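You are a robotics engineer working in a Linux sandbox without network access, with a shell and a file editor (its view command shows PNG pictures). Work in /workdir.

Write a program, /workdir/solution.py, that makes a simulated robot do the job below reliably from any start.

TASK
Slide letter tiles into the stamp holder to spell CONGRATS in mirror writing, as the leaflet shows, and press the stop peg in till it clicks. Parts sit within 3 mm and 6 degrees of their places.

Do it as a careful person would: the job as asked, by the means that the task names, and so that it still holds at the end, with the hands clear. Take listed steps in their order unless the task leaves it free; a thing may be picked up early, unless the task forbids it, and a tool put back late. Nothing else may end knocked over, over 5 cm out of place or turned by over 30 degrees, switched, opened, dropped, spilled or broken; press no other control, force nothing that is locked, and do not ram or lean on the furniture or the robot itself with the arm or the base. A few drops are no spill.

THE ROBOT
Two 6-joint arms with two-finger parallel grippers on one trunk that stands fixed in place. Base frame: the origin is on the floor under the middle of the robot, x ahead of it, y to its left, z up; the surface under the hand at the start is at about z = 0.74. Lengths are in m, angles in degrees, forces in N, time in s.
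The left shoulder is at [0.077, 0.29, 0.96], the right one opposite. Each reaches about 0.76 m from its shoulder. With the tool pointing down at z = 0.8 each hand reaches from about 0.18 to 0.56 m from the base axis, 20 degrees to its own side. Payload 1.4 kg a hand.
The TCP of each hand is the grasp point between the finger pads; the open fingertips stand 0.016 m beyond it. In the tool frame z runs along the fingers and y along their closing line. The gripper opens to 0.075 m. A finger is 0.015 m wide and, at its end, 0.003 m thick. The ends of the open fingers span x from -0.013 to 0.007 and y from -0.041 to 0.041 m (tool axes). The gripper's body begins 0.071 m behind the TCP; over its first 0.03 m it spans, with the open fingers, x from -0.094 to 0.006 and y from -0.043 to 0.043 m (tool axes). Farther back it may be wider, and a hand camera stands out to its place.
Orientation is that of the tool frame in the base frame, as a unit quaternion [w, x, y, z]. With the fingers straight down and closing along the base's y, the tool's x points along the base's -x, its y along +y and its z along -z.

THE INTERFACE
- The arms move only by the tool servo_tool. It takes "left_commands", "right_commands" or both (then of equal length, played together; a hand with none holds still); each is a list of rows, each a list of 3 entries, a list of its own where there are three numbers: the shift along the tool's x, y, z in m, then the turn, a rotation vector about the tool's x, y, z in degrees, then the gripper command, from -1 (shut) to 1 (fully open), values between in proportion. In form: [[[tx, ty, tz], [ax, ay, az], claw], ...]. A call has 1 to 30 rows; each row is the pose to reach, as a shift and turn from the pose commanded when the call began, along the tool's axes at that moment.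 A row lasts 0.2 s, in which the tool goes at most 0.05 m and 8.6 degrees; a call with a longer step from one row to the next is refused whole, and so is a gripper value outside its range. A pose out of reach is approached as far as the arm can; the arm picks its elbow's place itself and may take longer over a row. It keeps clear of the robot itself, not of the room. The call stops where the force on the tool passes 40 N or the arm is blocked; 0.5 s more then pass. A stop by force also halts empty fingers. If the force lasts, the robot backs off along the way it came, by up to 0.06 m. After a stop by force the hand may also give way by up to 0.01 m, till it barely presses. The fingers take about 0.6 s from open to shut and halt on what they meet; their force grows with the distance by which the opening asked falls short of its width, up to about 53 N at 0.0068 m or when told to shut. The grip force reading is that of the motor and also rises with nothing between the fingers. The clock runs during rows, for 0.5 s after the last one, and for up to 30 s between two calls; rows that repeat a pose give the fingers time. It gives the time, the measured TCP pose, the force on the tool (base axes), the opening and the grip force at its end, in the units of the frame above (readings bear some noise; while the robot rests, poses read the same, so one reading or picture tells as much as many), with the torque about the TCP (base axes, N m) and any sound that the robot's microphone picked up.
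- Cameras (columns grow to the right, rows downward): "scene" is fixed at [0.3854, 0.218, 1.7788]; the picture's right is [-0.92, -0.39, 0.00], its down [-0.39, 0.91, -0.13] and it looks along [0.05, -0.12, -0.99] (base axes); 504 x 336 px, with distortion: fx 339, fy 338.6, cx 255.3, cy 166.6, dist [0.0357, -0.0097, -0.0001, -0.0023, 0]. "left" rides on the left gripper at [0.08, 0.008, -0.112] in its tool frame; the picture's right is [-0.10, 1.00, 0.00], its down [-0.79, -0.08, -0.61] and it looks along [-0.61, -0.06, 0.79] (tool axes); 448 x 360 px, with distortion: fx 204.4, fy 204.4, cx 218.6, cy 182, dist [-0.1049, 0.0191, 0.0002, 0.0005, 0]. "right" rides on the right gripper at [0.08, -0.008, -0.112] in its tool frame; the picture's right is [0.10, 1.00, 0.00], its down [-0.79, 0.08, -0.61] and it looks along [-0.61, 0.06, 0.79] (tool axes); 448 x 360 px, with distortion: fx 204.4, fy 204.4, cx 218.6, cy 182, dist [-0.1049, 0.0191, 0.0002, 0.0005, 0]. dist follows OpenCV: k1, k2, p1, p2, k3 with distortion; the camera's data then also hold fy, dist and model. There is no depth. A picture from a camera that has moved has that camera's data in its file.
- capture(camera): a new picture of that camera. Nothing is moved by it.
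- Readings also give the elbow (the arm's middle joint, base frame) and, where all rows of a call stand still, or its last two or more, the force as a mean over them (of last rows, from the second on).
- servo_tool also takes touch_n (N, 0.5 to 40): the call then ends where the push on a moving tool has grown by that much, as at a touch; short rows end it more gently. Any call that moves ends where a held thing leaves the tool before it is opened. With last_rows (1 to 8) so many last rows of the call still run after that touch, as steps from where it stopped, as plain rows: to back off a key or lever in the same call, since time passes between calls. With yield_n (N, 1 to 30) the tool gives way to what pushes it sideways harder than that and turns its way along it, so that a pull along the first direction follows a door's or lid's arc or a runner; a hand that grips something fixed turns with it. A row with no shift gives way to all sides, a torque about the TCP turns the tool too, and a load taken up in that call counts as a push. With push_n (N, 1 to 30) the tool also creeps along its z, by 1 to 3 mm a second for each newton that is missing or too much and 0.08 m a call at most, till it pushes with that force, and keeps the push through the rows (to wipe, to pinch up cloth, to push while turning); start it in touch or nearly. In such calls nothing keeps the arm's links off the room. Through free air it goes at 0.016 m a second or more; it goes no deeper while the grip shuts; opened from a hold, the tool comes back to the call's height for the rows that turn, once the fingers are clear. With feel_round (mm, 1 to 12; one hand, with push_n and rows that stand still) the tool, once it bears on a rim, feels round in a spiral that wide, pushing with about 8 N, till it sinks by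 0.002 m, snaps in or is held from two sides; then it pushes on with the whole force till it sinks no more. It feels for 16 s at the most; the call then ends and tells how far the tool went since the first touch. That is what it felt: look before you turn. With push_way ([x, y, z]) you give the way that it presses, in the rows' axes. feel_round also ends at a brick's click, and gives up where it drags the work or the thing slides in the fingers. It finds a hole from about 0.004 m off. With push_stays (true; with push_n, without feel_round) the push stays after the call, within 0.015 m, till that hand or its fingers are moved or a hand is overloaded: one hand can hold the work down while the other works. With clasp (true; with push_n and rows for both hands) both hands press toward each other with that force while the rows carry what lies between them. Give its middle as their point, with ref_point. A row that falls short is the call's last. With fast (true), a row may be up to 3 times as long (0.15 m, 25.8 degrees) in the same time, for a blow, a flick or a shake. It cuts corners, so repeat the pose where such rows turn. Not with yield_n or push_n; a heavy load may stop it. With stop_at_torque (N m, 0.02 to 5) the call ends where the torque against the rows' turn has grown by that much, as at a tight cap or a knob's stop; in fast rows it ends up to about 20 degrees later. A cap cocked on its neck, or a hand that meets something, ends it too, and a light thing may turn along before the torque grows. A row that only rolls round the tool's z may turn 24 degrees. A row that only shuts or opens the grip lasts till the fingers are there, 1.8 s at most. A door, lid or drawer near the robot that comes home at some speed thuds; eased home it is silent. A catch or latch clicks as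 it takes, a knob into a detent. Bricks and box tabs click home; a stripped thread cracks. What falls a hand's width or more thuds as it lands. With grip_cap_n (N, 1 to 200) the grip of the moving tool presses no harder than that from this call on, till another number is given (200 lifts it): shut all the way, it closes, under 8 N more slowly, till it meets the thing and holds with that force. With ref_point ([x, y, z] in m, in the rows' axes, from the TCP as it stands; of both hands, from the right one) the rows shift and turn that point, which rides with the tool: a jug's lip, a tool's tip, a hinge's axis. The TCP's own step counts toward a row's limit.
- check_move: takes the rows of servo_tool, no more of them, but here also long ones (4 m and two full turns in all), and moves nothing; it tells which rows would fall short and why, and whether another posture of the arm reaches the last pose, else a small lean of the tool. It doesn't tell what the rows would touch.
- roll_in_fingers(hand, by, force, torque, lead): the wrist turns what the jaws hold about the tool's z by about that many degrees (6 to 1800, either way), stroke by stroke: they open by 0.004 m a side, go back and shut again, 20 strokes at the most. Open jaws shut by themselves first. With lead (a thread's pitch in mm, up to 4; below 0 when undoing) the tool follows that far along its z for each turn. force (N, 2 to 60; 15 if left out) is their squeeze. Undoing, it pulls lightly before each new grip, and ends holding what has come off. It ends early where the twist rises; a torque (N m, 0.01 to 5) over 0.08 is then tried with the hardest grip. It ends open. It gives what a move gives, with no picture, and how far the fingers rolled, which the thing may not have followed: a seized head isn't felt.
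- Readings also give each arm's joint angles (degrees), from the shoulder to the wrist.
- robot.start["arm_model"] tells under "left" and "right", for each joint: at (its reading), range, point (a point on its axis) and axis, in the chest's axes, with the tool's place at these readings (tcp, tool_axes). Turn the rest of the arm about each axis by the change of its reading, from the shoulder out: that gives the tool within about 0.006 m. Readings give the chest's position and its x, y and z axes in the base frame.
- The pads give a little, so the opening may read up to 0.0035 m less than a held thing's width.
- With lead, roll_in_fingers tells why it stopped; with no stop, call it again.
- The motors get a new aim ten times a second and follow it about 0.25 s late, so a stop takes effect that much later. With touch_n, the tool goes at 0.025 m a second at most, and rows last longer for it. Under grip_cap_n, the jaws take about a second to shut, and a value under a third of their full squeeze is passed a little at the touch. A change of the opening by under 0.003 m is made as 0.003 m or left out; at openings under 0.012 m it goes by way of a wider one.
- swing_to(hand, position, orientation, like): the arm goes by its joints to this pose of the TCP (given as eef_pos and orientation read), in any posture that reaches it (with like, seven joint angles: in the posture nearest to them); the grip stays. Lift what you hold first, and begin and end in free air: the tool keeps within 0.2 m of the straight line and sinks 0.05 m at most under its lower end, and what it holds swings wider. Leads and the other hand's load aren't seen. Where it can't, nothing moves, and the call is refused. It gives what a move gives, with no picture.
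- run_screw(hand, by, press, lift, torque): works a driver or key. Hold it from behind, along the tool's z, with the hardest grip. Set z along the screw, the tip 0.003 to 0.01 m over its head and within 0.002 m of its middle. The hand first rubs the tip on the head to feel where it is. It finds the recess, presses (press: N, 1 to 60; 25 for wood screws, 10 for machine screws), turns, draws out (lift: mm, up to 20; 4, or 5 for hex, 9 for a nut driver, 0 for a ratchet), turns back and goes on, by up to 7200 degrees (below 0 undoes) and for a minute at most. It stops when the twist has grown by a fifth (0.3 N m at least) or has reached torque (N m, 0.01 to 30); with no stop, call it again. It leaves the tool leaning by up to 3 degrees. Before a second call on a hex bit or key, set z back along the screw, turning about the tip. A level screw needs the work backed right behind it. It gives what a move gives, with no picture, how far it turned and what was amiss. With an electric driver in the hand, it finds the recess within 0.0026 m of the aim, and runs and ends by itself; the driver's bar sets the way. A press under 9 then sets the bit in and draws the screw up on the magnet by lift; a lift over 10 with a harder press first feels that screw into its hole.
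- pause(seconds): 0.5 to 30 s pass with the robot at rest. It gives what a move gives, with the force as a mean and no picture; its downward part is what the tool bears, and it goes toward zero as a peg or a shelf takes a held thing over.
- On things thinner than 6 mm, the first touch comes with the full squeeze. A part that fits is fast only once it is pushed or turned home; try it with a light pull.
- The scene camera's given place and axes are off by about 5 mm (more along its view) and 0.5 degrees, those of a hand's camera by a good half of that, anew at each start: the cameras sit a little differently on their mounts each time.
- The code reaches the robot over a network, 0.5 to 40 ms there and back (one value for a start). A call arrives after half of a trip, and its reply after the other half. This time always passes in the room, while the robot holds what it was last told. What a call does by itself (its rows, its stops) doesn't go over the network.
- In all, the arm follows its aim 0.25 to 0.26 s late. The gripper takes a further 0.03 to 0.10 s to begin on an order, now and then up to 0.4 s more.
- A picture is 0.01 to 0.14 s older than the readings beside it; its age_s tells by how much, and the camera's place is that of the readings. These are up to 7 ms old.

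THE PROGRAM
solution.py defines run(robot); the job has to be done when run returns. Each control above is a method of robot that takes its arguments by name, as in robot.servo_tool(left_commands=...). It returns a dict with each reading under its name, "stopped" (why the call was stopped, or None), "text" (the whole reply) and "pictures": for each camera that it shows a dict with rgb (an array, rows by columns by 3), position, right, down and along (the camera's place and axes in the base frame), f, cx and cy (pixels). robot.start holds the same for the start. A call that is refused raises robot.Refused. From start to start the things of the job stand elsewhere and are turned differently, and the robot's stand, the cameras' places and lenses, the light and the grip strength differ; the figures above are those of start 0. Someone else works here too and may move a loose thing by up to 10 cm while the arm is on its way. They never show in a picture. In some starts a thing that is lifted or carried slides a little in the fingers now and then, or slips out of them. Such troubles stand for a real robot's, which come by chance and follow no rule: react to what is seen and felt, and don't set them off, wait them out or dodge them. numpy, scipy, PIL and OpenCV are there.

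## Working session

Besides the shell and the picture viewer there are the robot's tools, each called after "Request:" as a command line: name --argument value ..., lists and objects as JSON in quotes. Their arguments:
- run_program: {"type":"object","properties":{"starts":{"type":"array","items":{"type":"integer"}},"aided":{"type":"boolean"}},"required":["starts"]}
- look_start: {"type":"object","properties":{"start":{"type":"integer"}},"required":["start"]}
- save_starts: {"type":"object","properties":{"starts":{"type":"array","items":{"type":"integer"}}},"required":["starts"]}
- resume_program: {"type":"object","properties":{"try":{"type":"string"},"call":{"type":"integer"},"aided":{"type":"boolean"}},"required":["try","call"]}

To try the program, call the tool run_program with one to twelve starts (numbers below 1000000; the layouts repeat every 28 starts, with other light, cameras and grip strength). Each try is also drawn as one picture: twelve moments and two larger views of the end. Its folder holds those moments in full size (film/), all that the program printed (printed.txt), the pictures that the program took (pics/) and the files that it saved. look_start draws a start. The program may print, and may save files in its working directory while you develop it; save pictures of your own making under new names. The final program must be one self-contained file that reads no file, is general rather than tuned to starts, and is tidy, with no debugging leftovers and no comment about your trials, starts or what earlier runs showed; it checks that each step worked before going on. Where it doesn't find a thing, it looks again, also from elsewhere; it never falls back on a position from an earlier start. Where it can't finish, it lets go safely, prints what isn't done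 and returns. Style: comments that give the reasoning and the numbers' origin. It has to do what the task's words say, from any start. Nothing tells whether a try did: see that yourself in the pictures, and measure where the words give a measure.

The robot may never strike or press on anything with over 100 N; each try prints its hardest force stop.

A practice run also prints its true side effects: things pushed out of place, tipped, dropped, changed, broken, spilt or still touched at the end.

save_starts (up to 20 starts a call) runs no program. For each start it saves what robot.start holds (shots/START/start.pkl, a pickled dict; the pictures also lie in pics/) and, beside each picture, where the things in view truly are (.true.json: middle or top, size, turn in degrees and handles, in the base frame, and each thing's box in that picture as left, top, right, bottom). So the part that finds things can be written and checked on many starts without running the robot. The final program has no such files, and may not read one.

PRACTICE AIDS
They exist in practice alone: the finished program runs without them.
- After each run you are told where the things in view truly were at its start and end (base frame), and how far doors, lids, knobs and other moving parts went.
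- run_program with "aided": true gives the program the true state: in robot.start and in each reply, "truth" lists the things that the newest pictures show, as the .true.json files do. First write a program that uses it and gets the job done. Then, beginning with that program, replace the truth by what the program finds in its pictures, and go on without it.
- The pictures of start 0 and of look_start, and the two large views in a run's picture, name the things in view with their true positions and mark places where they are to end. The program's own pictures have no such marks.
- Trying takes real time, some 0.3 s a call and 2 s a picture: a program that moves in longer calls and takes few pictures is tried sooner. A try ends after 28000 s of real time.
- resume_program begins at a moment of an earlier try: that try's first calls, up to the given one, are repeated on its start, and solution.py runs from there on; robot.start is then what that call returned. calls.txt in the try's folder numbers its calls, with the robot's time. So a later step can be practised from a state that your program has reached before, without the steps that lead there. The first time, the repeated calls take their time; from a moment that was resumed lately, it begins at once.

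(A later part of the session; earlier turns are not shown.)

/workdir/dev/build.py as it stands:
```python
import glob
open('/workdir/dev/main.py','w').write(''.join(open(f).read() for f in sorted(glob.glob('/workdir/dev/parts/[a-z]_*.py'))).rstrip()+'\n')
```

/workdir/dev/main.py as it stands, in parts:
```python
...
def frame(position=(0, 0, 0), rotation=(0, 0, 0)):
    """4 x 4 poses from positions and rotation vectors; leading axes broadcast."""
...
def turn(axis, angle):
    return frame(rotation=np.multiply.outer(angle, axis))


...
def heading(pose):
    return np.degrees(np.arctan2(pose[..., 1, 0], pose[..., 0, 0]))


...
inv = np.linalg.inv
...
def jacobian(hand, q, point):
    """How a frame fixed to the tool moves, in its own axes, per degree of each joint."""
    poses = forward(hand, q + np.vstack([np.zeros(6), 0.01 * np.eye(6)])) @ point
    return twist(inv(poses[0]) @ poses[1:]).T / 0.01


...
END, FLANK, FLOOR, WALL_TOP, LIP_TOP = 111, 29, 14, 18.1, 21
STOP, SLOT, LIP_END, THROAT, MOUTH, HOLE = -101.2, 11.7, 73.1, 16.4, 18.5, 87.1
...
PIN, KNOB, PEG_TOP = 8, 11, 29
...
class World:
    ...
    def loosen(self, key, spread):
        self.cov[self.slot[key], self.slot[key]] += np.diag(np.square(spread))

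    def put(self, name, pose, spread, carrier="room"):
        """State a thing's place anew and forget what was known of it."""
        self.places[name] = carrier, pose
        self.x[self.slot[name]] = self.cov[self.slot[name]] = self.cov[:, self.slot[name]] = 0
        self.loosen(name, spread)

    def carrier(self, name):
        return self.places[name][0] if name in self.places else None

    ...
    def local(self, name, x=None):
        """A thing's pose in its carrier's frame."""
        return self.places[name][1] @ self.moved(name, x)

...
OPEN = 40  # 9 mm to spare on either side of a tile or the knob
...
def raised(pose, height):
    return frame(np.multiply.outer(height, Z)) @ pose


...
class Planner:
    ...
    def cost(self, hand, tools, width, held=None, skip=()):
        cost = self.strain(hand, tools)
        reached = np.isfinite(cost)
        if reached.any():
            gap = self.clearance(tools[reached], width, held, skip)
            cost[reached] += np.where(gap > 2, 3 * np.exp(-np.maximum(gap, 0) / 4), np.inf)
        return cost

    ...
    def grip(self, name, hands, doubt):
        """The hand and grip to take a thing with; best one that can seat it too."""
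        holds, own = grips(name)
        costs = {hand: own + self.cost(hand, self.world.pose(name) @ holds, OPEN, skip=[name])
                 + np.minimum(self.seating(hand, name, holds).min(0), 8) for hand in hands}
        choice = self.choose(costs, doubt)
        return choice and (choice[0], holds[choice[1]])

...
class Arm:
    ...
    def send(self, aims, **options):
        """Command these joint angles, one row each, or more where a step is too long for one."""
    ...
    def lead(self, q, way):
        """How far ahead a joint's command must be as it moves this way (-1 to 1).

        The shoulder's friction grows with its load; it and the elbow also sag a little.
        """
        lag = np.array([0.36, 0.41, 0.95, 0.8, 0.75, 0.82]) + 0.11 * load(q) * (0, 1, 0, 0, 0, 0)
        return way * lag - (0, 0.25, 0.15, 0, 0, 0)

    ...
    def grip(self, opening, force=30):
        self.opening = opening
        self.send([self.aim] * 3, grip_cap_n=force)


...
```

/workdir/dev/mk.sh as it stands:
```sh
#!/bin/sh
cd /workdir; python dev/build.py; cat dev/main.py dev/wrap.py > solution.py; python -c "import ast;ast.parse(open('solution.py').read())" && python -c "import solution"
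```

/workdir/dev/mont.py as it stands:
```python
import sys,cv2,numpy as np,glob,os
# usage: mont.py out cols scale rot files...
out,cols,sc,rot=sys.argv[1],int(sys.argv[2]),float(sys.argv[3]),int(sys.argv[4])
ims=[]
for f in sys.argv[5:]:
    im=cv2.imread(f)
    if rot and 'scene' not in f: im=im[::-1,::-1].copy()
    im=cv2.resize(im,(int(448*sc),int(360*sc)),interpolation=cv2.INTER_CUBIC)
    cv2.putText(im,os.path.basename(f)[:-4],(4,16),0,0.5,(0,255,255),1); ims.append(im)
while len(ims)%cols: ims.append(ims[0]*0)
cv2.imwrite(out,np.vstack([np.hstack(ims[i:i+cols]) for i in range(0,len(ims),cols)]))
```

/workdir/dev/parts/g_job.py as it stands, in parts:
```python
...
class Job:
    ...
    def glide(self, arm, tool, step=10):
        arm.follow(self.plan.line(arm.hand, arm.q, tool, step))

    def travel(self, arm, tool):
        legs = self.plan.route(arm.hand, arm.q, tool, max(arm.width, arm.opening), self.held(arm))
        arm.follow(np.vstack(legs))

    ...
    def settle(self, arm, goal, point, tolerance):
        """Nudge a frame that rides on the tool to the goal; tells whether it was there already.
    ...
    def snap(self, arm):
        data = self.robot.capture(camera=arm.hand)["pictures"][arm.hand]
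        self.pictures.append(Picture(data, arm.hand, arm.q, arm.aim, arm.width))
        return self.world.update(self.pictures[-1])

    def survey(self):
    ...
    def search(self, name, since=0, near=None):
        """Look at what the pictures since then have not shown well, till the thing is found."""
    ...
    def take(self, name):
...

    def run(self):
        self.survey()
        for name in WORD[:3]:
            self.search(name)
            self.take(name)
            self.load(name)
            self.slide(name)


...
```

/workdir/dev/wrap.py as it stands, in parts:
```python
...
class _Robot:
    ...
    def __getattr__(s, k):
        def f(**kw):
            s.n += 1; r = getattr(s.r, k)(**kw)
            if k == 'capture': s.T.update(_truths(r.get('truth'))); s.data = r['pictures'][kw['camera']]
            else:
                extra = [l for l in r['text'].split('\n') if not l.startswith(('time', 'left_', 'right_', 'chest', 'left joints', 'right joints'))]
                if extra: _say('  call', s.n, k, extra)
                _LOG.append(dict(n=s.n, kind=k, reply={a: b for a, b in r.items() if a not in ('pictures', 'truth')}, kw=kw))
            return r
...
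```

```bash
cd /workdir; grep -v survey runs/014_start1/trace.txt | cut -c1-220
```

```text
  call 1 swing_to ['head pan, tilt: [-15.7, 63.6]']
  call 2 swing_to ['head pan, tilt: [-15.7, 63.6]']
  call 3 servo_tool ['head pan, tilt: [-15.7, 63.6]']
  call 5 servo_tool ['head pan, tilt: [-15.7, 63.6]']
  call 7 servo_tool ['head pan, tilt: [-15.7, 63.6]']
  call 9 servo_tool ['head pan, tilt: [-15.7, 63.6]']
  call 11 servo_tool ['head pan, tilt: [-15.7, 63.6]']
  call 12 servo_tool ['head pan, tilt: [-15.7, 63.6]']
  call 14 servo_tool ['head pan, tilt: [-15.7, 63.6]']
  call 16 servo_tool ['head pan, tilt: [-15.7, 63.6]']
  call 18 servo_tool ['head pan, tilt: [-15.7, 63.6]']
  call 20 servo_tool ['head pan, tilt: [-15.7, 63.6]']
  call 21 swing_to ['head pan, tilt: [-15.7, 63.6]']
  call 22 swing_to ['head pan, tilt: [-15.7, 63.6]']
  call 23 servo_tool ['head pan, tilt: [-15.7, 63.6]']
  call 25 servo_tool ['head pan, tilt: [-15.7, 63.6]']
  call 27 servo_tool ['head pan, tilt: [-15.7, 63.6]']
  call 29 servo_tool ['head pan, tilt: [-15.7, 63.6]']
  call 31 servo_tool ['head pan, tilt: [-15.7, 63.6]']
  call 32 servo_tool ['head pan, tilt: [-15.7, 63.6]']
  call 34 servo_tool ['head pan, tilt: [-15.7, 63.6]']
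  call 36 servo_tool ['head pan, tilt: [-15.7, 63.6]']
  call 38 servo_tool ['head pan, tilt: [-15.7, 63.6]']
== take ['S'] at call 39
  call 40 servo_tool ['head pan, tilt: [-15.7, 63.6]']
  call 41 swing_to ['head pan, tilt: [-15.7, 63.6]']
  call 42 servo_tool ['head pan, tilt: [-15.7, 63.6]']
  call 43 servo_tool ['head pan, tilt: [-15.7, 63.6]']
  44 take l S w39.9 share 0.89 h 1.00 inhand [38.3 -4.5 56.5] true [-155.9   88. ] z0 yaw18 tilt0 F [-6.1  4.   0.1] strain [-0.3  0.6 -0.5  0.4  0.3  0.4]
  call 45 servo_tool ['head pan, tilt: [-15.7, 63.6]']
  46 take l S w39.9 share 0.68 h 0.85 inhand [ 5.5 -1.6 22.8] true [-155.9   88. ] z0 yaw18 tilt0 F [0.  0.6 1.8] strain [-0.4  1.4  0.6 -1.2  0.3  0.6]
  call 47 servo_tool ['head pan, tilt: [-15.7, 63.6]']
  call 48 servo_tool ['head pan, tilt: [-15.7, 63.6]']
  49 take l S w39.9 share 0.73 h 0.91 inhand [10.3 -0.1 22.6] true [-155.9   88. ] z0 yaw18 tilt0 F [-5.4  4.2  1.1] strain [-0.4  1.4 -1.3  1.3  0.3 -0.9]
  call 50 servo_tool ['head pan, tilt: [-15.7, 63.6]']
  call 51 servo_tool ['head pan, tilt: [-15.7, 63.6]']
  52 take l S w21.3 share 0.84 h 1.00 inhand [ 9.   0.1 23.1] true [-155.2   87.3] z23 yaw18 tilt0 F [-1.2  0.5 -2.2] strain [ 0.2 -2.2 -1.2  1.  -0.4  0.7]
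== load ['S'] at call 52
  call 53 servo_tool ['head pan, tilt: [-15.7, 63.6]']
  54 load l S w21.3 share 0.70 h 0.80 est [112.7  -0.2  40.7   0.6  -0.5  -0.4] true [112.5   0.4] z39 yaw-1 tilt2 F [ 2.2 -1.9 -0.2] strain [-0.1 -0.8  0.2  0.1 -0.6 -0.5]
  call 55 servo_tool ['head pan, tilt: [-15.7, 63.6]']
  56 load l S w21.3 share 0.86 h 0.89 est [110.8  -1.7  21.2   0.4   0.1  -0.1] true [111.1  -1.1] z20 yaw0 tilt3 F [-1.2  3.8 -0.5] strain [-0.2  1.4 -1.3 -0.9 -0.6 -0.9]
  call 57 servo_tool ['head pan, tilt: [-15.7, 63.6]']
  58 load l S w21.3 share 0.79 h 0.88 est [111.3  -0.2  22.    1.    0.1  -0.1] true [111.1   0.3] z21 yaw0 tilt3 F [-1.2  5.3  1.1] strain [-0.2  1.4 -1.1 -1.2 -0.6 -0.9]
  call 59 servo_tool ['head pan, tilt: [-15.7, 63.6]']
  60 load l S w21.3 share 0.78 h 0.90 est [111.8   0.1  15.4   0.6   0.1  -0. ] true [111.8   1.1] z14 yaw0 tilt3 F [-3.   4.6  2.9] strain [ 0.2  2.  -1.5  0.8  0.9 -0.8]
  call 61 servo_tool ['head pan, tilt: [-15.7, 63.6]']
  62 load l S w21.3 share 0.76 h 0.88 est [101.    0.9  15.7   1.1  -1.3  -1.2] true [101.1   1.4] z14 yaw-1 tilt4 F [ 0.7 -4.4 -0.8] strain [ 0.9 -1.2  0.5  0.  -0.3  1. ]
  call 63 servo_tool ['head pan, tilt: [-15.7, 63.6]']
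  call 64 servo_tool ['head pan, tilt: [-15.7, 63.6]']
  65 load l S w34.2 share 0.81 h 0.74 est [99.9 -0.  14.   0.   0.  -1.6] true [99.8 -0.1] z14 yaw-1 tilt0 F [ 0.4  1.3 -2.5] strain [-0.2 -1.7 -1.2  1.1  0.4 -0.4]
== slide ['S'] at call 65
  call 66 servo_tool ['head pan, tilt: [-15.7, 63.6]']
  call 67 servo_tool ['head pan, tilt: [-15.7, 63.6]']
  call 68 swing_to ['head pan, tilt: [-15.7, 63.6]']
  call 69 servo_tool ['head pan, tilt: [-15.7, 63.6]']
  70 slide r S w0.0 share -1.00 h 0.92 est [99.8  0.  14.   0.   0.  -1.6] true [99.8 -0.1] z14 yaw-1 tilt0 F [-0.4 -1.2  0.5] strain [ 0.   0.4 -0.5 -0.4 -0.3 -0.6]
  call 71 servo_tool ['head pan, tilt: [-15.7, 63.6]']
  72 slide r S w0.0 share -1.00 h -1.00 est [99.8  0.  14.   0.   0.  -1.6] true [99.8 -0.1] z14 yaw-1 tilt0 F [ 0.9 -0.8  1.3] strain [ 0.4  0.8  0.8 -0.9 -0.8 -1. ]
  call 73 servo_tool ['head pan, tilt: [-15.7, 63.6]']
  call 74 servo_tool ['head pan, tilt: [-15.7, 63.6]']
  75 slide r S w0.0 share -1.00 h 0.96 est [-90.2   0.   14.    0.    0.   -0. ] true [-89.8  -1. ] z14 yaw0 tilt0 F [ 4.8  3.7 -0.7] strain [-0.3 -2.1  1.  -0.9 -0.7 -0.9]
== take ['T'] at call 75
  call 76 servo_tool ['head pan, tilt: [-15.7, 63.6]']
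  call 77 swing_to ['head pan, tilt: [-15.7, 63.6]']
  call 78 servo_tool ['head pan, tilt: [-15.7, 63.6]']
  79 take l T w40.1 share 0.88 h 0.80 inhand [ 7.8 -0.4 61.5] true [  -2.4 -133.1] z0 yaw-44 tilt0 F [-1.2  1.7  0. ] strain [-0.2  0.5 -1.   0.2  0.5  1. ]
  call 80 servo_tool ['head pan, tilt: [-15.7, 63.6]']
  81 take l T w40.1 share 0.88 h 0.77 inhand [ 2.  -0.2 26.4] true [  -2.4 -133.1] z0 yaw-44 tilt0 F [-0.5  1.6  2.4] strain [-0.4  1.4  0.5 -0.8  1.   1. ]
  call 82 servo_tool ['head pan, tilt: [-15.7, 63.6]']
  call 83 servo_tool ['head pan, tilt: [-15.7, 63.6]']
  84 take l T w21.1 share 0.83 h 0.75 inhand [ 2.2 -0.1 23.3] true [  -3.1 -133.8] z25 yaw-44 tilt0 F [-0.8  0.1 -2.3] strain [ 0.2 -1.5 -1.1  0.6 -0.7 -0.5]
== load ['T'] at call 84
  call 85 servo_tool ['head pan, tilt: [-15.7, 63.6]']
  86 load l T w21.1 share 0.85 h 0.91 est [113.6   2.6  47.8   1.1  -0.9  -0.8] true [112.4   3.2] z46 yaw0 tilt1 F [-1.6  3.9  0.3] strain [-0.1  0.3 -0.6  0.6 -0.7 -0.7]
  call 87 servo_tool ['head pan, tilt: [-15.7, 63.6]']
  88 load l T w21.1 share 0.81 h 0.94 est [110.6  -2.2  21.5  -0.1   0.1   0.2] true [109.7  -1.1] z19 yaw1 tilt1 F [-1.5  2.4  1.4] strain [-0.1  1.6  0.4 -0.8 -0.6 -0.8]
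  call 89 servo_tool ['head pan, tilt: [-15.7, 63.6]']
  call 90 servo_tool ['head pan, tilt: [-15.7, 63.6]']
  call 91 servo_tool ['head pan, tilt: [-15.7, 63.6]']
  call 92 servo_tool ['head pan, tilt: [-15.7, 63.6]']
  call 93 servo_tool ['head pan, tilt: [-15.7, 63.6]']
  94 load l T w21.1 share 0.81 h 0.87 est [113.7   0.1  23.9   0.6   0.3  -0.3] true [113.2   1.1] z22 yaw0 tilt1 F [-1.9  4.2  0.7] strain [-0.5  1.8 -1.   0.7 -0.5  0.9]
  call 95 servo_tool ['head pan, tilt: [-15.7, 63.6]']
  96 load l T w21.1 share 0.77 h 0.88 est [114.6   0.8  16.2   0.4   0.1  -0.5] true [114.5   2.6] z14 yaw0 tilt1 F [-2.2  2.3  2. ] strain [ 0.5  2.  -0.9 -1.   0.7 -0.9]
  call 97 servo_tool ['head pan, tilt: [-15.7, 63.6]']
  98 load l T w21.1 share 0.72 h 0.86 est [99.  -0.2 16.4  0.1 -0.8 -1. ] true [98.3  1.3] z14 yaw0 tilt1 F [ 2.  -5.7  1.5] strain [ 0.8 -1.5  1.2 -1.1 -0.1  0.8]
  call 99 servo_tool ['head pan, tilt: [-15.7, 63.6]']
  call 100 servo_tool ['head pan, tilt: [-15.7, 63.6]']
 101 load l T w34.0 share 0.82 h 0.90 est [99.   1.  14.   0.   0.  -1.1] true [98.3  1.3] z14 yaw0 tilt0 F [-0.5  0.6 -1.9] strain [-0.2 -2.1 -0.9  0.8  0.2 -0.4]
== slide ['T'] at call 101
  call 102 servo_tool ['head pan, tilt: [-15.7, 63.6]']
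  call 103 servo_tool ['head pan, tilt: [-15.7, 63.6]']
  call 104 swing_to ['head pan, tilt: [-15.7, 63.6]']
  call 105 servo_tool ['head pan, tilt: [-15.7, 63.6]']
 106 slide r T w0.0 share -1.00 h 0.86 est [99.  1. 14.  0.  0. -1.] true [98.3  1.3] z14 yaw0 tilt0 F [-0.9 -1.   0.2] strain [ 0.3  0.3 -0.4 -0.5 -0.2 -0.5]
  call 107 servo_tool ['head pan, tilt: [-15.7, 63.6]']
 108 slide r T w0.0 share -1.00 h -1.00 est [99.  1. 14.  0.  0. -1.] true [98.3  1.3] z14 yaw0 tilt0 F [ 1.4 -1.4  0.7] strain [ 0.4  1.   0.6 -0.8 -0.8 -0.9]
  call 109 servo_tool ['head pan, tilt: [-15.7, 63.6]']
  call 110 servo_tool ['head pan, tilt: [-15.7, 63.6]']
 111 slide r T w0.0 share -1.00 h 0.94 est [-68.2  -0.   14.    0.    0.    0. ] true [-67.9  -1. ] z14 yaw0 tilt0 F [ 5.3  4.3 -1.3] strain [-0.4 -2.   0.7 -0.8 -0.8 -0.7]
== take ['A'] at call 111
  call 112 servo_tool ['head pan, tilt: [-15.7, 63.6]']
 113 take r A w39.9 share 1.00 h 0.85 inhand [ 3.7 -0.4 61.4] true [ -61.4 -126. ] z0 yaw-105 tilt0 F [-0.7 -0.3 -0.1] strain [ 0.  -0.  -0.3 -0.1  0.4  0.9]
  call 114 servo_tool ['head pan, tilt: [-15.7, 63.6]']
 115 take r A w39.9 share 1.00 h 0.87 inhand [ 0.9 -0.1 25.8] true [ -61.4 -126. ] z0 yaw-105 tilt0 F [ 0.7 -0.3  1.6] strain [ 0.3  1.3  1.  -1.1  0.9  0.7]
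  call 116 servo_tool ['head pan, tilt: [-15.7, 63.6]']
  call 117 servo_tool ['head pan, tilt: [-15.7, 63.6]']
 118 take r A w21.1 share 0.85 h 0.84 inhand [ 1.7 -0.  24.9] true [ -62.1 -126.7] z25 yaw-106 tilt0 F [ 0.2  0.4 -2.4] strain [-0.2 -2.  -0.6  0.6 -0.7 -0.5]
== load ['A'] at call 118
  call 119 servo_tool ['head pan, tilt: [-15.7, 63.6]']
 120 load r A w21.1 share 0.85 h 0.89 est [111.9   0.6  43.9   0.5  -0.3  -0.4] true [111.8  -0.3] z43 yaw-1 tilt1 F [-0.5  1.6 -1.1] strain [-0.3 -0.6  0.1  0.  -0.4 -0.6]
  call 121 servo_tool ['head pan, tilt: [-15.7, 63.6]']
 122 load r A w21.1 share 0.85 h 0.87 est [112.1  -0.3  22.5   0.   -0.3  -0. ] true [112.5  -1. ] z21 yaw0 tilt1 F [0.3 1.  1.5] strain [-0.4  0.7  0.9 -1.  -1.  -0.9]
  call 123 servo_tool ['head pan, tilt: [-15.7, 63.6]']
 124 load r A w21.1 share 0.85 h 0.86 est [112.9  -0.8  15.3  -0.6  -0.4   0.2] true [113.3  -1.7] z14 yaw0 tilt1 F [-0.8  0.7  8.1] strain [ 0.2  1.4  1.3 -2.3  0.6  0. ]
  call 125 servo_tool ['head pan, tilt: [-15.7, 63.6]']
 126 load r A w21.1 share 0.81 h 0.87 est [98.3  1.8 15.5 -0.3 -1.9 -1.5] true [98.3  1.3] z14 yaw-1 tilt2 F [-3.7 -3.6  5.4] strain [ 0.5  1.5 -0.8 -1.8  0.6  0.2]
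  call 127 servo_tool ['head pan, tilt: [-15.7, 63.6]']
  call 128 servo_tool ['head pan, tilt: [-15.7, 63.6]']
 129 load r A w34.0 share 1.00 h 0.93 est [98.   0.4 14.   0.   0.  -1.1] true [98.3  1.3] z14 yaw-1 tilt0 F [-0.3  0.7 -1.7] strain [-0.2 -1.4 -0.9  0.6 -0.5 -0.2]
== slide ['A'] at call 129
  call 130 servo_tool ['head pan, tilt: [-15.7, 63.6]']
 131 slide r A w0.0 share 1.00 h 0.83 est [98.1  1.  14.   0.   0.  -1.3] true [98.3  1.3] z14 yaw-1 tilt0 F [ 0.8  0.8 -0.6] strain [-0.3 -0.6  0.1 -0.3  0.4  0.5]
  call 132 servo_tool ['head pan, tilt: [-15.7, 63.6]']
 133 slide r A w0.0 share -1.00 h 0.88 est [98.1  1.  14.   0.   0.  -1.4] true [98.3  1.3] z14 yaw-1 tilt0 F [-0.8 -0.6  2.2] strain [-0.4  1.   0.8 -0.9  1.   0.8]
  call 134 servo_tool ['head pan, tilt: [-15.7, 63.6]']
  call 135 servo_tool ['head pan, tilt: [-15.7, 63.6]']
 136 slide r A w0.0 share -1.00 h 0.95 est [-46.2   0.   14.    0.    0.    0. ] true [-46.   -0.9] z14 yaw0 tilt0 F [ 3.8  2.6 -0.8] strain [-0.3 -2.   1.  -0.8 -0.6 -0.4]
cpu 18 calls 136
```

View /workdir/runs/014_start1/film.png

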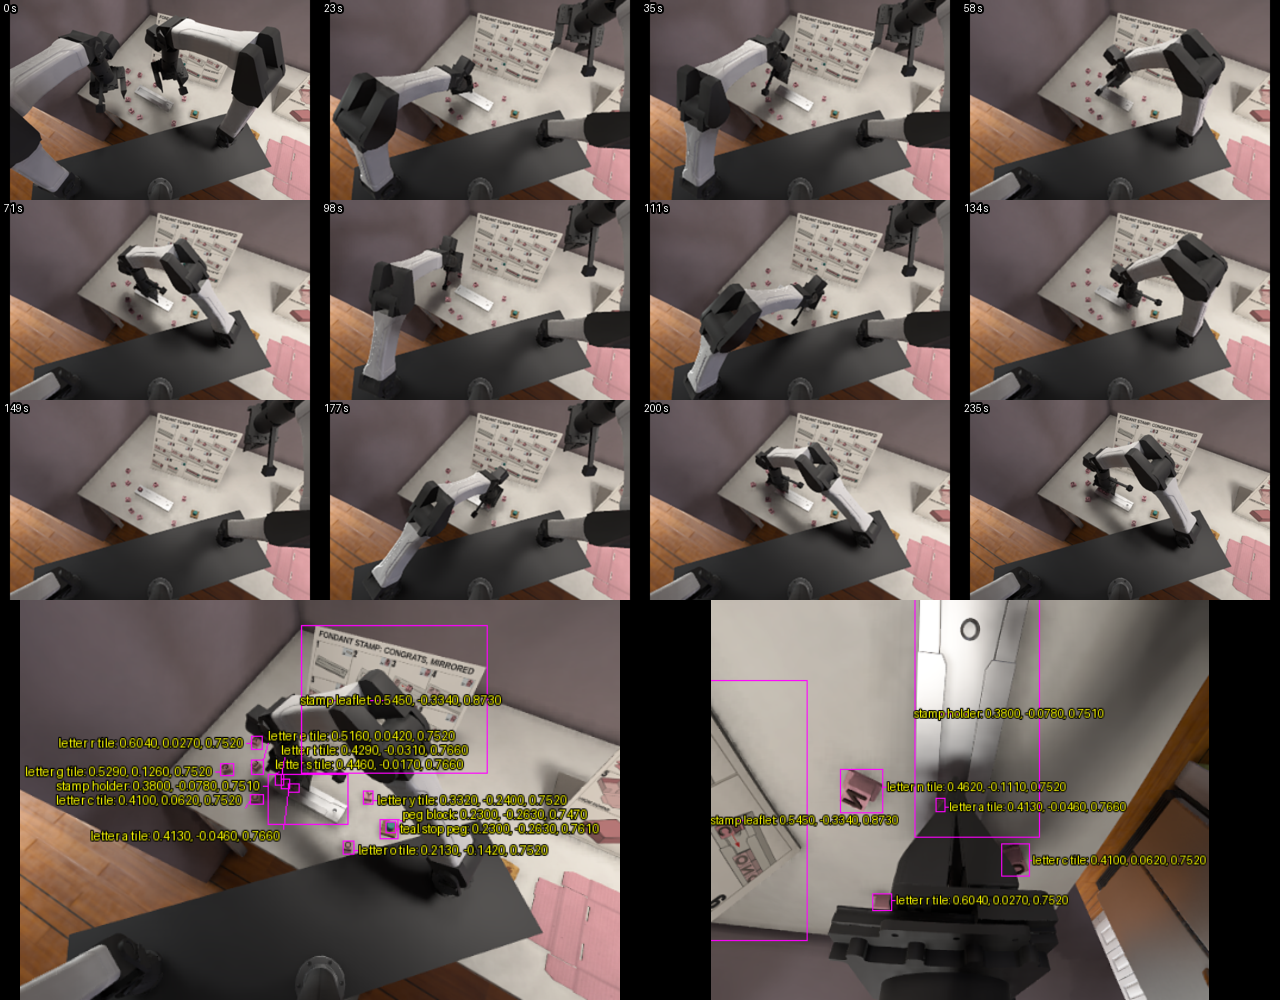

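```bash
cd /workdir; sed -i "s/'chest', 'left joints'/'chest', 'head pan', 'left joints'/" dev/wrap.py; python - <<'EOF'
p='dev/parts/g_job.py'; s=open(p).read()
a=s.index("    def run(self):")
s=s[:a]+'''    def lock(self, name="peg"):
        world, arm = self.world, self.arms[self.world.carrier("peg")]

        def goal(z):
            pose = world.pose("holder") @ frame((HOLE, 0, FLOOR + z))
            return pose @ turn(Z, yaw - heading(pose))

        def tool(z):
            return goal(z) @ inv(world.local("peg"))

        yaws = np.arange(0, 360, 5)
        costs = self.plan.cost(arm.hand, world.pose("holder") @ frame((HOLE, 0, FLOOR - PIN), np.outer(yaws, Z)) @ inv(world.local("peg")), OPEN - 6, skip=["peg"])
        yaw = yaws[np.argmin(costs + np.sin(np.radians(yaws + heading(inv(world.local("peg"))))) ** 2)] + heading(world.pose("holder"))
        self.travel(arm, tool(30))
        self.snap(arm)
        self.glide(arm, tool(4))
        for _ in range(4):
            self.snap(arm)
            if self.settle(arm, goal(4), world.local(name), (0.7, 0.7, 2, 1.5, 1.5, 20)):
                break
        self.glide(arm, tool(-8), 3)
        self.snap(arm)
        K = np.array([1.4, 1.4, 1.4, 0.5, 0.175, 0.175])
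        for force in (3, 6, 10, 15, 20, 25, 30, 35):
            point = world.local("peg")
            J = (self.tool(arm) @ point)[:3, :3] @ jacobian(arm.hand, arm.q, point)[:3]
            torque = -J[2] * force * 1e-3 * 57.3
            aim = arm.q + torque / K + arm.lead(arm.q, np.clip(torque / K, -1, 1))
            arm.send(np.vstack([np.linspace(arm.aim, aim, 4)[1:], aim, aim]))
            world.loosen(name, (0.3, 0.3, 1, 1, 1, 0))
            self.snap(arm)
            print(force, arm.reply[arm.hand + "_mean force"], arm.reply[arm.hand + "_wrist_torque"], [k for k in arm.reply if not k.startswith(("left", "right", "chest", "head", "t"))])
        self.glide(arm, self.tool(arm))
        arm.grip(OPEN)
        world.put(name, frame((HOLE, 0, FLOOR - PIN)), (0.2, 0.2, 3, 0, 0, 0), "holder")
        self.glide(arm, raised(self.tool(arm), 30))
        self.snap(arm)

    def run(self):
        self.survey()
        self.search("peg")
        self.take("peg")
        self.lock()


def run(robot):
    Job(robot).run()
'''
open(p,'w').write(s)
EOF
dev/mk.sh; rm -f trace.txt
```

```text
(no output)
```

Request:
run_program --starts '[12,2,9]' --aided true

```text
start 12: the program ran to its end; ended at 88 s after 42 calls; force stops 0; side effects: none; picture: runs/015_start12/film.png
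truly, at the start (base frame, m): stamp holder middle [0.328, 0.013, 0.751], turned -148.0 degrees; letter s tile middle [0.572, -0.009, 0.752], turned -150.0 degrees; letter t tile middle [0.37, -0.079, 0.752], turned 179.0 degrees; letter a tile middle [0.206, -0.076, 0.752], turned 8.0 degrees; letter r tile middle [0.469, -0.235, 0.752], turned 68.0 degrees; letter g tile middle [0.49, -0.084, 0.752], turned 104.0 degrees; letter n tile middle [0.44, -0.141, 0.752], turned -129.0 degrees; letter o tile middle [0.524, -0.202, 0.752], turned 51.0 degrees; letter c tile middle [0.447, 0.176, 0.752], turned 38.0 degrees; teal stop peg middle [0.188, -0.203, 0.761], turned 169.0 degrees; letter y tile middle [0.332, -0.24, 0.752], turned -119.0 degrees; peg block middle [0.188, -0.203, 0.747], turned -101.0 degrees; letter e tile middle [0.516, 0.042, 0.752], turned -144.0 degrees; stamp leaflet middle [0.637, -0.297, 0.873], turned -132.0 degrees
truly, at the end (base frame, m): stamp holder middle [0.328, 0.013, 0.751], turned -148.0 degrees; letter s tile middle [0.572, -0.009, 0.752], turned -150.0 degrees; letter t tile middle [0.37, -0.079, 0.752], turned 179.0 degrees; letter a tile middle [0.206, -0.076, 0.752], turned 8.0 degrees; letter r tile middle [0.469, -0.235, 0.752], turned 68.0 degrees; letter g tile middle [0.49, -0.084, 0.752], turned 104.0 degrees; letter n tile middle [0.44, -0.141, 0.752], turned -129.0 degrees; letter o tile middle [0.524, -0.202, 0.752], turned 51.0 degrees; letter c tile middle [0.447, 0.176, 0.752], turned 38.0 degrees; teal stop peg middle [0.188, -0.203, 0.761], turned 169.0 degrees; peg block middle [0.188, -0.203, 0.747], turned -101.0 degrees; letter y tile middle [0.332, -0.24, 0.752], turned -119.0 degrees; red velvet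 bar middle [0.117, -0.435, 0.753], turned -126.0 degrees; letter e tile middle [0.516, 0.042, 0.752], turned -144.0 degrees; stamp leaflet middle [0.637, -0.297, 0.873], turned -132.0 degrees; pink box inner wall middle [-0.056, -0.536, 0.741], turned to -0.0 degrees (shut 90.0, open 0.0)
truly, parts that move: pink box inner wall turns from 90 (shut) to 0 (open) degrees: -0 at the start, -0 to -0 on the way, -0 at the end
^^^^^^^^^^^^^^^^^^^
  File "solution.py", line 1050, in glide
    arm.follow(self.plan.line(arm.hand, arm.q, tool, step))
    ~~~~~~~~~~^^^^^^^^^^^^^^^^^^^^^^^^^^^^^^^^^^^^^^^^^^^^^
  File "solution.py", line 1016, in follow
    self.send(np.vstack([aims, aims[-1]]))
    ~~~~~~~~~^^^^^^^^^^^^^^^^^^^^^^^^^^^^^
  File "solution.py", line 1002, in send
    raise Trouble(f"the {self.hand} arm was stopped: {self.reply['stopped']}")
<run_path>.Trouble: the right arm was stopped: stopped in row 5 (right hand): the arm was blocked (hand on the robot's body); the commanded pose is now the measured one

start 2: the program ran to its end; ended at 120 s after 79 calls; force stops 0; side effects: stamp stop is still touched; picture: runs/015_start2/film.png
truly, at the start (base frame, m): stamp holder middle [0.275, 0.116, 0.751], turned -76.0 degrees; letter s tile middle [0.459, 0.249, 0.752], turned -76.0 degrees; letter t tile middle [0.279, -0.111, 0.752], turned -109.0 degrees; letter a tile middle [0.466, -0.021, 0.752], turned -159.0 degrees; letter r tile middle [0.36, 0.133, 0.752], turned -178.0 degrees; letter g tile middle [0.532, -0.143, 0.752], turned 72.0 degrees; letter n tile middle [0.511, 0.183, 0.752], turned -102.0 degrees; letter o tile middle [0.442, 0.321, 0.752], turned -158.0 degrees; letter c tile middle [0.562, 0.151, 0.752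], turned -18.0 degrees; teal stop peg middle [0.323, -0.173, 0.761], turned -172.0 degrees; lemon bar middle [0.35, -0.375, 0.753], turned -94.0 degrees; letter e tile middle [0.385, 0.245, 0.752], turned -99.0 degrees; brownie middle [0.345, -0.465, 0.753], turned -85.0 degrees; red velvet bar middle [0.44, -0.375, 0.753], turned -81.0 degrees; blondie middle [0.435, -0.465, 0.753], turned -98.0 degrees; pink box inner wall middle [0.39, -0.569, 0.741], turned to -0.0 degrees (shut 90.0, open 0.0)
truly, at the end (base frame, m): stamp holder middle [0.275, 0.116, 0.751], turned -76.0 degrees; letter s tile middle [0.459, 0.249, 0.752], turned -76.0 degrees; letter t tile middle [0.279, -0.111, 0.752], turned -109.0 degrees; letter a tile middle [0.466, -0.021, 0.752], turned -159.0 degrees; letter r tile middle [0.36, 0.133, 0.752], turned -178.0 degrees; letter g tile middle [0.532, -0.143, 0.752], turned 72.0 degrees; letter n tile middle [0.511, 0.183, 0.752], turned -102.0 degrees; letter o tile middle [0.442, 0.321, 0.752], turned -158.0 degrees; letter c tile middle [0.562, 0.151, 0.752], turned -18.0 degrees; teal stop peg middle [0.296, 0.031, 0.761], turned -158.0 degrees; letter y tile middle [0.455, -0.085, 0.752], turned -74.0 degrees; peg block middle [0.322, -0.174, 0.747], turned -83.0 degrees; letter e tile middle [0.385, 0.245, 0.752], turned -99.0 degrees; lemon bar middle [0.35, -0.375, 0.753], turned -94.0 degrees; stamp leaflet middle [0.707, 0.171, 0.873], turned -89.0 degrees; red velvet bar middle [0.44, -0.375, 0.753], turned -81.0 degrees
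truly, parts that move: pink box inner wall turns from 90 (shut) to 0 (open) degrees: -0 at the start, -0 to -0 on the way, -0 at the end
3 [-0.65, -0.51, 4.51] [-0.02, -0.01, 0.02] ['stopped', 'pictures']
6 [0.08, 0.17, 6.92] [-0.03, 0.03, -0.03] ['stopped', 'pictures']
10 [0.42, 0.04, 10.93] [0.0, 0.01, -0.02] ['stopped', 'pictures']
15 [0.61, -0.01, 16.42] [-0.03, -0.03, -0.02] ['stopped', 'pictures']
20 [0.74, 1.08, 21.27] [-0.02, -0.13, 0.01] ['stopped', 'heard', 'pictures']
25 [0.71, 0.65, 27.27] [0.02, -0.15, -0.05] ['stopped', 'pictures']
30 [0.43, -0.27, 31.55] [0.11, -0.15, -0.02] ['stopped', 'pictures']
n.py", line 1256, in run
    self.lock()
    ~~~~~~~~~^^
  File "solution.py", line 1305, in f
    try: return g(s, *a, **kw)
                ~^^^^^^^^^^^^^
  File "solution.py", line 1242, in lock
    arm.send(np.vstack([np.linspace(arm.aim, aim, 4)[1:], aim, aim]))
    ~~~~~~~~^^^^^^^^^^^^^^^^^^^^^^^^^^^^^^^^^^^^^^^^^^^^^^^^^^^^^^^^^
  File "solution.py", line 1002, in send
    raise Trouble(f"the {self.hand} arm was stopped: {self.reply['stopped']}")
<run_path>.Trouble: the right arm was stopped: stopped in row 5 (right hand): the arm was blocked; the commanded pose is now the measured one

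start 9: the program ran to its end; ended at 92 s after 48 calls; force stops 0; side effects: stamp stop is still touched; picture: runs/015_start9/film.png
truly, at the start (base frame, m): stamp holder middle [0.438, -0.023, 0.751], turned -139.0 degrees; letter s tile middle [0.585, -0.002, 0.752], turned -122.0 degrees; letter t tile middle [0.308, -0.009, 0.752], turned 112.0 degrees; letter a tile middle [0.62, -0.05, 0.752], turned -20.0 degrees; letter r tile middle [0.388, 0.077, 0.752], turned 64.0 degrees; letter g tile middle [0.463, 0.158, 0.752], turned -164.0 degrees; letter n tile middle [0.658, 0.034, 0.752], turned 167.0 degrees; letter o tile middle [0.349, 0.042, 0.752], turned -176.0 degrees; letter c tile middle [0.547, -0.129, 0.752], turned -139.0 degrees; teal stop peg middle [0.258, -0.185, 0.761], turned 116.0 degrees; letter y tile middle [0.368, -0.205, 0.752], turned -119.0 degrees; peg block middle [0.258, -0.185, 0.747], turned -154.0 degrees; letter e tile middle [0.552, 0.078, 0.752], turned -144.0 degrees; stamp leaflet middle [0.674, -0.252, 0.873], turned -136.0 degrees; red velvet bar middle [0.152, -0.4, 0.753], turned -126.0 degrees
truly, at the end (base frame, m): stamp holder middle [0.438, -0.023, 0.751], turned -139.0 degrees; letter s tile middle [0.585, -0.002, 0.752], turned -122.0 degrees; letter t tile middle [0.308, -0.009, 0.752], turned 112.0 degrees; letter a tile middle [0.62, -0.05, 0.752], turned -20.0 degrees; letter r tile middle [0.388, 0.077, 0.752], turned 64.0 degrees; letter g tile middle [0.463, 0.158, 0.752], turned -164.0 degrees; letter n tile middle [0.658, 0.034, 0.752], turned 167.0 degrees; letter o tile middle [0.349, 0.042, 0.752], turned -176.0 degrees; letter c tile middle [0.547, -0.129, 0.752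], turned -139.0 degrees; teal stop peg middle [0.254, -0.195, 0.79], turned 95.0 degrees; peg block middle [0.249, -0.185, 0.747], turned -155.0 degrees; letter y tile middle [0.368, -0.205, 0.752], turned -119.0 degrees; red velvet bar middle [0.152, -0.4, 0.753], turned -126.0 degrees; letter e tile middle [0.552, 0.078, 0.752], turned -144.0 degrees; stamp leaflet middle [0.674, -0.252, 0.873], turned -136.0 degrees; pink box inner wall middle [-0.02, -0.501, 0.741], turned to -0.0 degrees (shut 90.0, open 0.0)
truly, parts that move: pink box inner wall turns from 90 (shut) to 0 (open) degrees: -0 at the start, -0 to -0 on the way, -0 at the end
Traceback (most recent call last):
  File "solution.py", line 1313, in run
    try: _run(R)
         ~~~~^^^
  File "solution.py", line 1260, in run
    Job(robot).run()
    ~~~~~~~~~~~~~~^^
  File "solution.py", line 1255, in run
    self.take("peg")
    ~~~~~~~~~^^^^^^^
  File "solution.py", line 1305, in f
    try: return g(s, *a, **kw)
                ~^^^^^^^^^^^^^
  File "solution.py", line 1161, in take
    raise Trouble(f"{name} does not sit well in the fingers")
<run_path>.Trouble: peg does not sit well in the fingers
```

```bash
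cd /workdir; for r in 015_start12 015_start2 015_start9; do grep -v survey runs/$r/trace.txt | grep -v '^ *[~^F]\|^    ' | cut -c1-240 | head -32; done; python dev/mont.py dev/m.png 4 0.9 1 $(ls runs/015_start9/pics/*_right.png | tail -4) $(ls runs/015_start2/pics/*_right.png | tail -15 | head -8); wc -l solution.py
```

```text
== take ['peg'] at call 39
  call 40 servo_tool ["right hand out of reach, approached as far as the arm can: row 18 (row 18: the arm would meet the robot's body; short by 0.011 m and 3.0 degrees)"]
  41 take r peg w39.7 share 1.00 h 1.00 inhand [-6.4 19.8 73.4] true [233.2 109. ] z6 yaw-43 tilt0 F [3.9 2.2 0.1] strain [ 1.2  0.8  2.6  1.2 -0.6 -1.3]
  call 42 servo_tool ["right hand out of reach, approached as far as the arm can: row 5 (row 5: the arm would meet the robot's body; short by 0.01 m and 1.0 degrees)", 'stops so far: 1', "stopped in row 5 (right hand): the arm was blocked (
!! trouble the right arm was stopped: stopped in row 5 (right hand): the arm was blocked (hand on the robot's body); the commanded pose is now the measured one
Traceback (most recent call last):
<run_path>.Trouble: the right arm was stopped: stopped in row 5 (right hand): the arm was blocked (hand on the robot's body); the commanded pose is now the measured one

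cpu 10 calls 42
== take ['peg'] at call 39
  41 take r peg w40.0 share 1.00 h -1.00 inhand [ 6.8 -3.5 66.6] true [292.  -23.3] z6 yaw-96 tilt0 F [ 2.5  1.6 -0.9] strain [-0.  -1.   0.7 -0.8  0.6 -0.5]
  43 take r peg w40.0 share 1.00 h -1.00 inhand [ 3.4 -2.1 31.5] true [292.  -23.3] z6 yaw-96 tilt0 F [0.6 0.9 2.2] strain [-0.3  0.7  0.8 -0.8  1.  -0.6]
  47 take r peg w40.0 share 1.00 h -1.00 inhand [ 0.5  0.  32.8] true [292.  -23.3] z6 yaw-96 tilt0 F [-0.9 -1.9  1. ] strain [ 0.5  0.7 -1.1  0.6  0.7  1. ]
  50 take r peg w20.7 share 1.00 h -1.00 inhand [ 2.1  0.1 33.9] true [292.3 -22.4] z31 yaw-96 tilt0 F [ 0.  -0.1 -2.3] strain [-0.3 -1.3 -1.2  1.  -0.8 -0.9]
== lock [] at call 50
  52 lock r peg w20.7 share 1.00 h 0.97 est [87.4  1.7 49.3  1.  -0.3 90.2] true [87.1  2. ] z49 yaw-82 tilt1 F [-2.1 -2.8 -0.1] strain [ 0.1  0.9 -1.   0.5 -0.   0.2]
  54 lock r peg w20.7 share 1.00 h 0.98 est [88.4  0.3 18.4 -0.1 -0.4 90.1] true [87.8  0.8] z18 yaw-82 tilt1 F [-0.1  0.1  1.1] strain [ 0.1  1.5  0.5 -0.7 -0.8  0.8]
  59 lock r peg w20.7 share 1.00 h 0.97 est [86.1 -1.2 18.5 -0.2 -0.3 91.3] true [85.1 -1.6] z18 yaw-81 tilt1 F [ 1.7  3.2 -1.2] strain [-0.2 -1.6  0.4 -0.7 -0.7  0.7]
  62 lock r peg w20.7 share 1.00 h 0.97 est [86.8  0.4 18.3 -0.1 -0.5 91.3] true [86.6  0.1] z18 yaw-81 tilt1 F [ 1.3  3.9 -0.3] strain [-0.4 -1.6  0.4 -0.5 -0.6 -0.9]
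  64 lock r peg w20.7 share 1.00 h 1.00 est [87.7 -0.1 12.7 -0.1 -0.5 90.3] true [87.6 -0.2] z13 yaw-82 tilt1 F [0.5 0.3 4.2] strain [-0.2  2.   1.  -1.8 -1.   0.9]
  66 lock r peg w20.7 share 1.00 h 0.98 est [87.7 -0.  12.4 -0.1 -0.6 90.3] true [87.6 -0.2] z13 yaw-82 tilt1 F [-0.4 -0.6  3.5] strain [-0.   1.8  0.7 -0.1 -0.5 -0. ]
  68 lock r peg w20.7 share 1.00 h 1.00 est [87.7 -0.  11.9 -0.3 -0.7 90.3] true [87.6 -0.2] z12 yaw-82 tilt1 F [0.4 0.6 7.3] strain [-0.   2.8  1.5 -0.2 -1.  -0. ]
  70 lock r peg w20.7 share 1.00 h 0.95 est [87.7 -0.1 11.3 -0.2 -0.6 90.3] true [87.6 -0.2] z11 yaw-82 tilt1 F [-0.6  0.  11.3] strain [ 0.   3.9  2.2 -0.4 -1.6 -0.1]
  72 lock r peg w20.7 share 1.00 h 0.98 est [87.6  0.2  9.2 -0.  -0.8 90.3] true [87.6 -0.2] z9 yaw-82 tilt1 F [ 0.6  0.6 17.1] strain [-0.   5.1  2.8 -0.4 -2.2 -0.1]
  call 73 servo_tool ['heard: snap']
  74 lock r peg w20.7 share 1.00 h 0.97 est [87.5  0.1  5.6  0.1 -1.1 90.3] true [87.6 -0.2] z6 yaw-82 tilt0 F [ 1.7  1.3 21.9] strain [ 0.1  6.2  3.5 -0.6 -2.7 -0.1]
  76 lock r peg w20.7 share 1.00 h 0.97 est [87.4  0.2  5.4  0.3 -1.1 90.3] true [87.6 -0.2] z6 yaw-82 tilt0 F [ 0.4 -0.5 27.8] strain [ 0.   8.1  4.1 -1.3 -3.3 -0.1]
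  78 lock r peg w20.7 share 1.00 h 0.57 est [90.9 -1.9 -0.5 -0.8 -0.9 90.3] true [87.6 -0.2] z6 yaw-82 tilt0 F [ 0.6  0.1 32.4] strain [ 0.1  8.9  5.  -1.4 -3.7 -0.1]
  call 79 servo_tool ['stops so far: 1', 'stopped in row 5 (right hand): the arm was blocked; the commanded pose is now the measured one']
!! trouble the right arm was stopped: stopped in row 5 (right hand): the arm was blocked; the commanded pose is now the measured one
Traceback (most recent call last):
<run_path>.Trouble: the right arm was stopped: stopped in row 5 (right hand): the arm was blocked; the commanded pose is now the measured one

cpu 13 calls 79
== take ['peg'] at call 39
  41 take r peg w40.0 share 1.00 h 0.73 inhand [ 0.6 -7.9 66.5] true [242.1   4.2] z6 yaw-105 tilt0 F [0.7 1.  1. ] strain [-0.8 -0.4 -0.1 -0.4  0.3 -1.4]
  43 take r peg w40.0 share 0.03 h 0.81 inhand [-5.5 -1.8 33.7] true [244.6  10. ] z10 yaw-131 tilt90 F [0.4 0.7 1.7] strain [-0.6  1.1  0.3 -1.1 -0.6 -1. ]
  45 take r peg w40.0 share 0.03 h 0.85 inhand [ 1.1 -0.6 32.2] true [246.4  13.7] z12 yaw-131 tilt90 F [-1.4  0.1  2.1] strain [-0.5  1.   0.3 -0.7 -0.5 -0.7]
  48 take r peg w21.4 share 0.04 h 0.76 inhand [ 2.   0.  31.8] true [251.7   9.1] z37 yaw-126 tilt90 F [-0.1 -0.9 -2.6] strain [-0.1 -0.9 -1.2  0.9  0.4  0.2]
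!! trouble peg does not sit well in the fingers
Traceback (most recent call last):
<run_path>.Trouble: peg does not sit well in the fingers

cpu 11 calls 48
1316 solution.py
```

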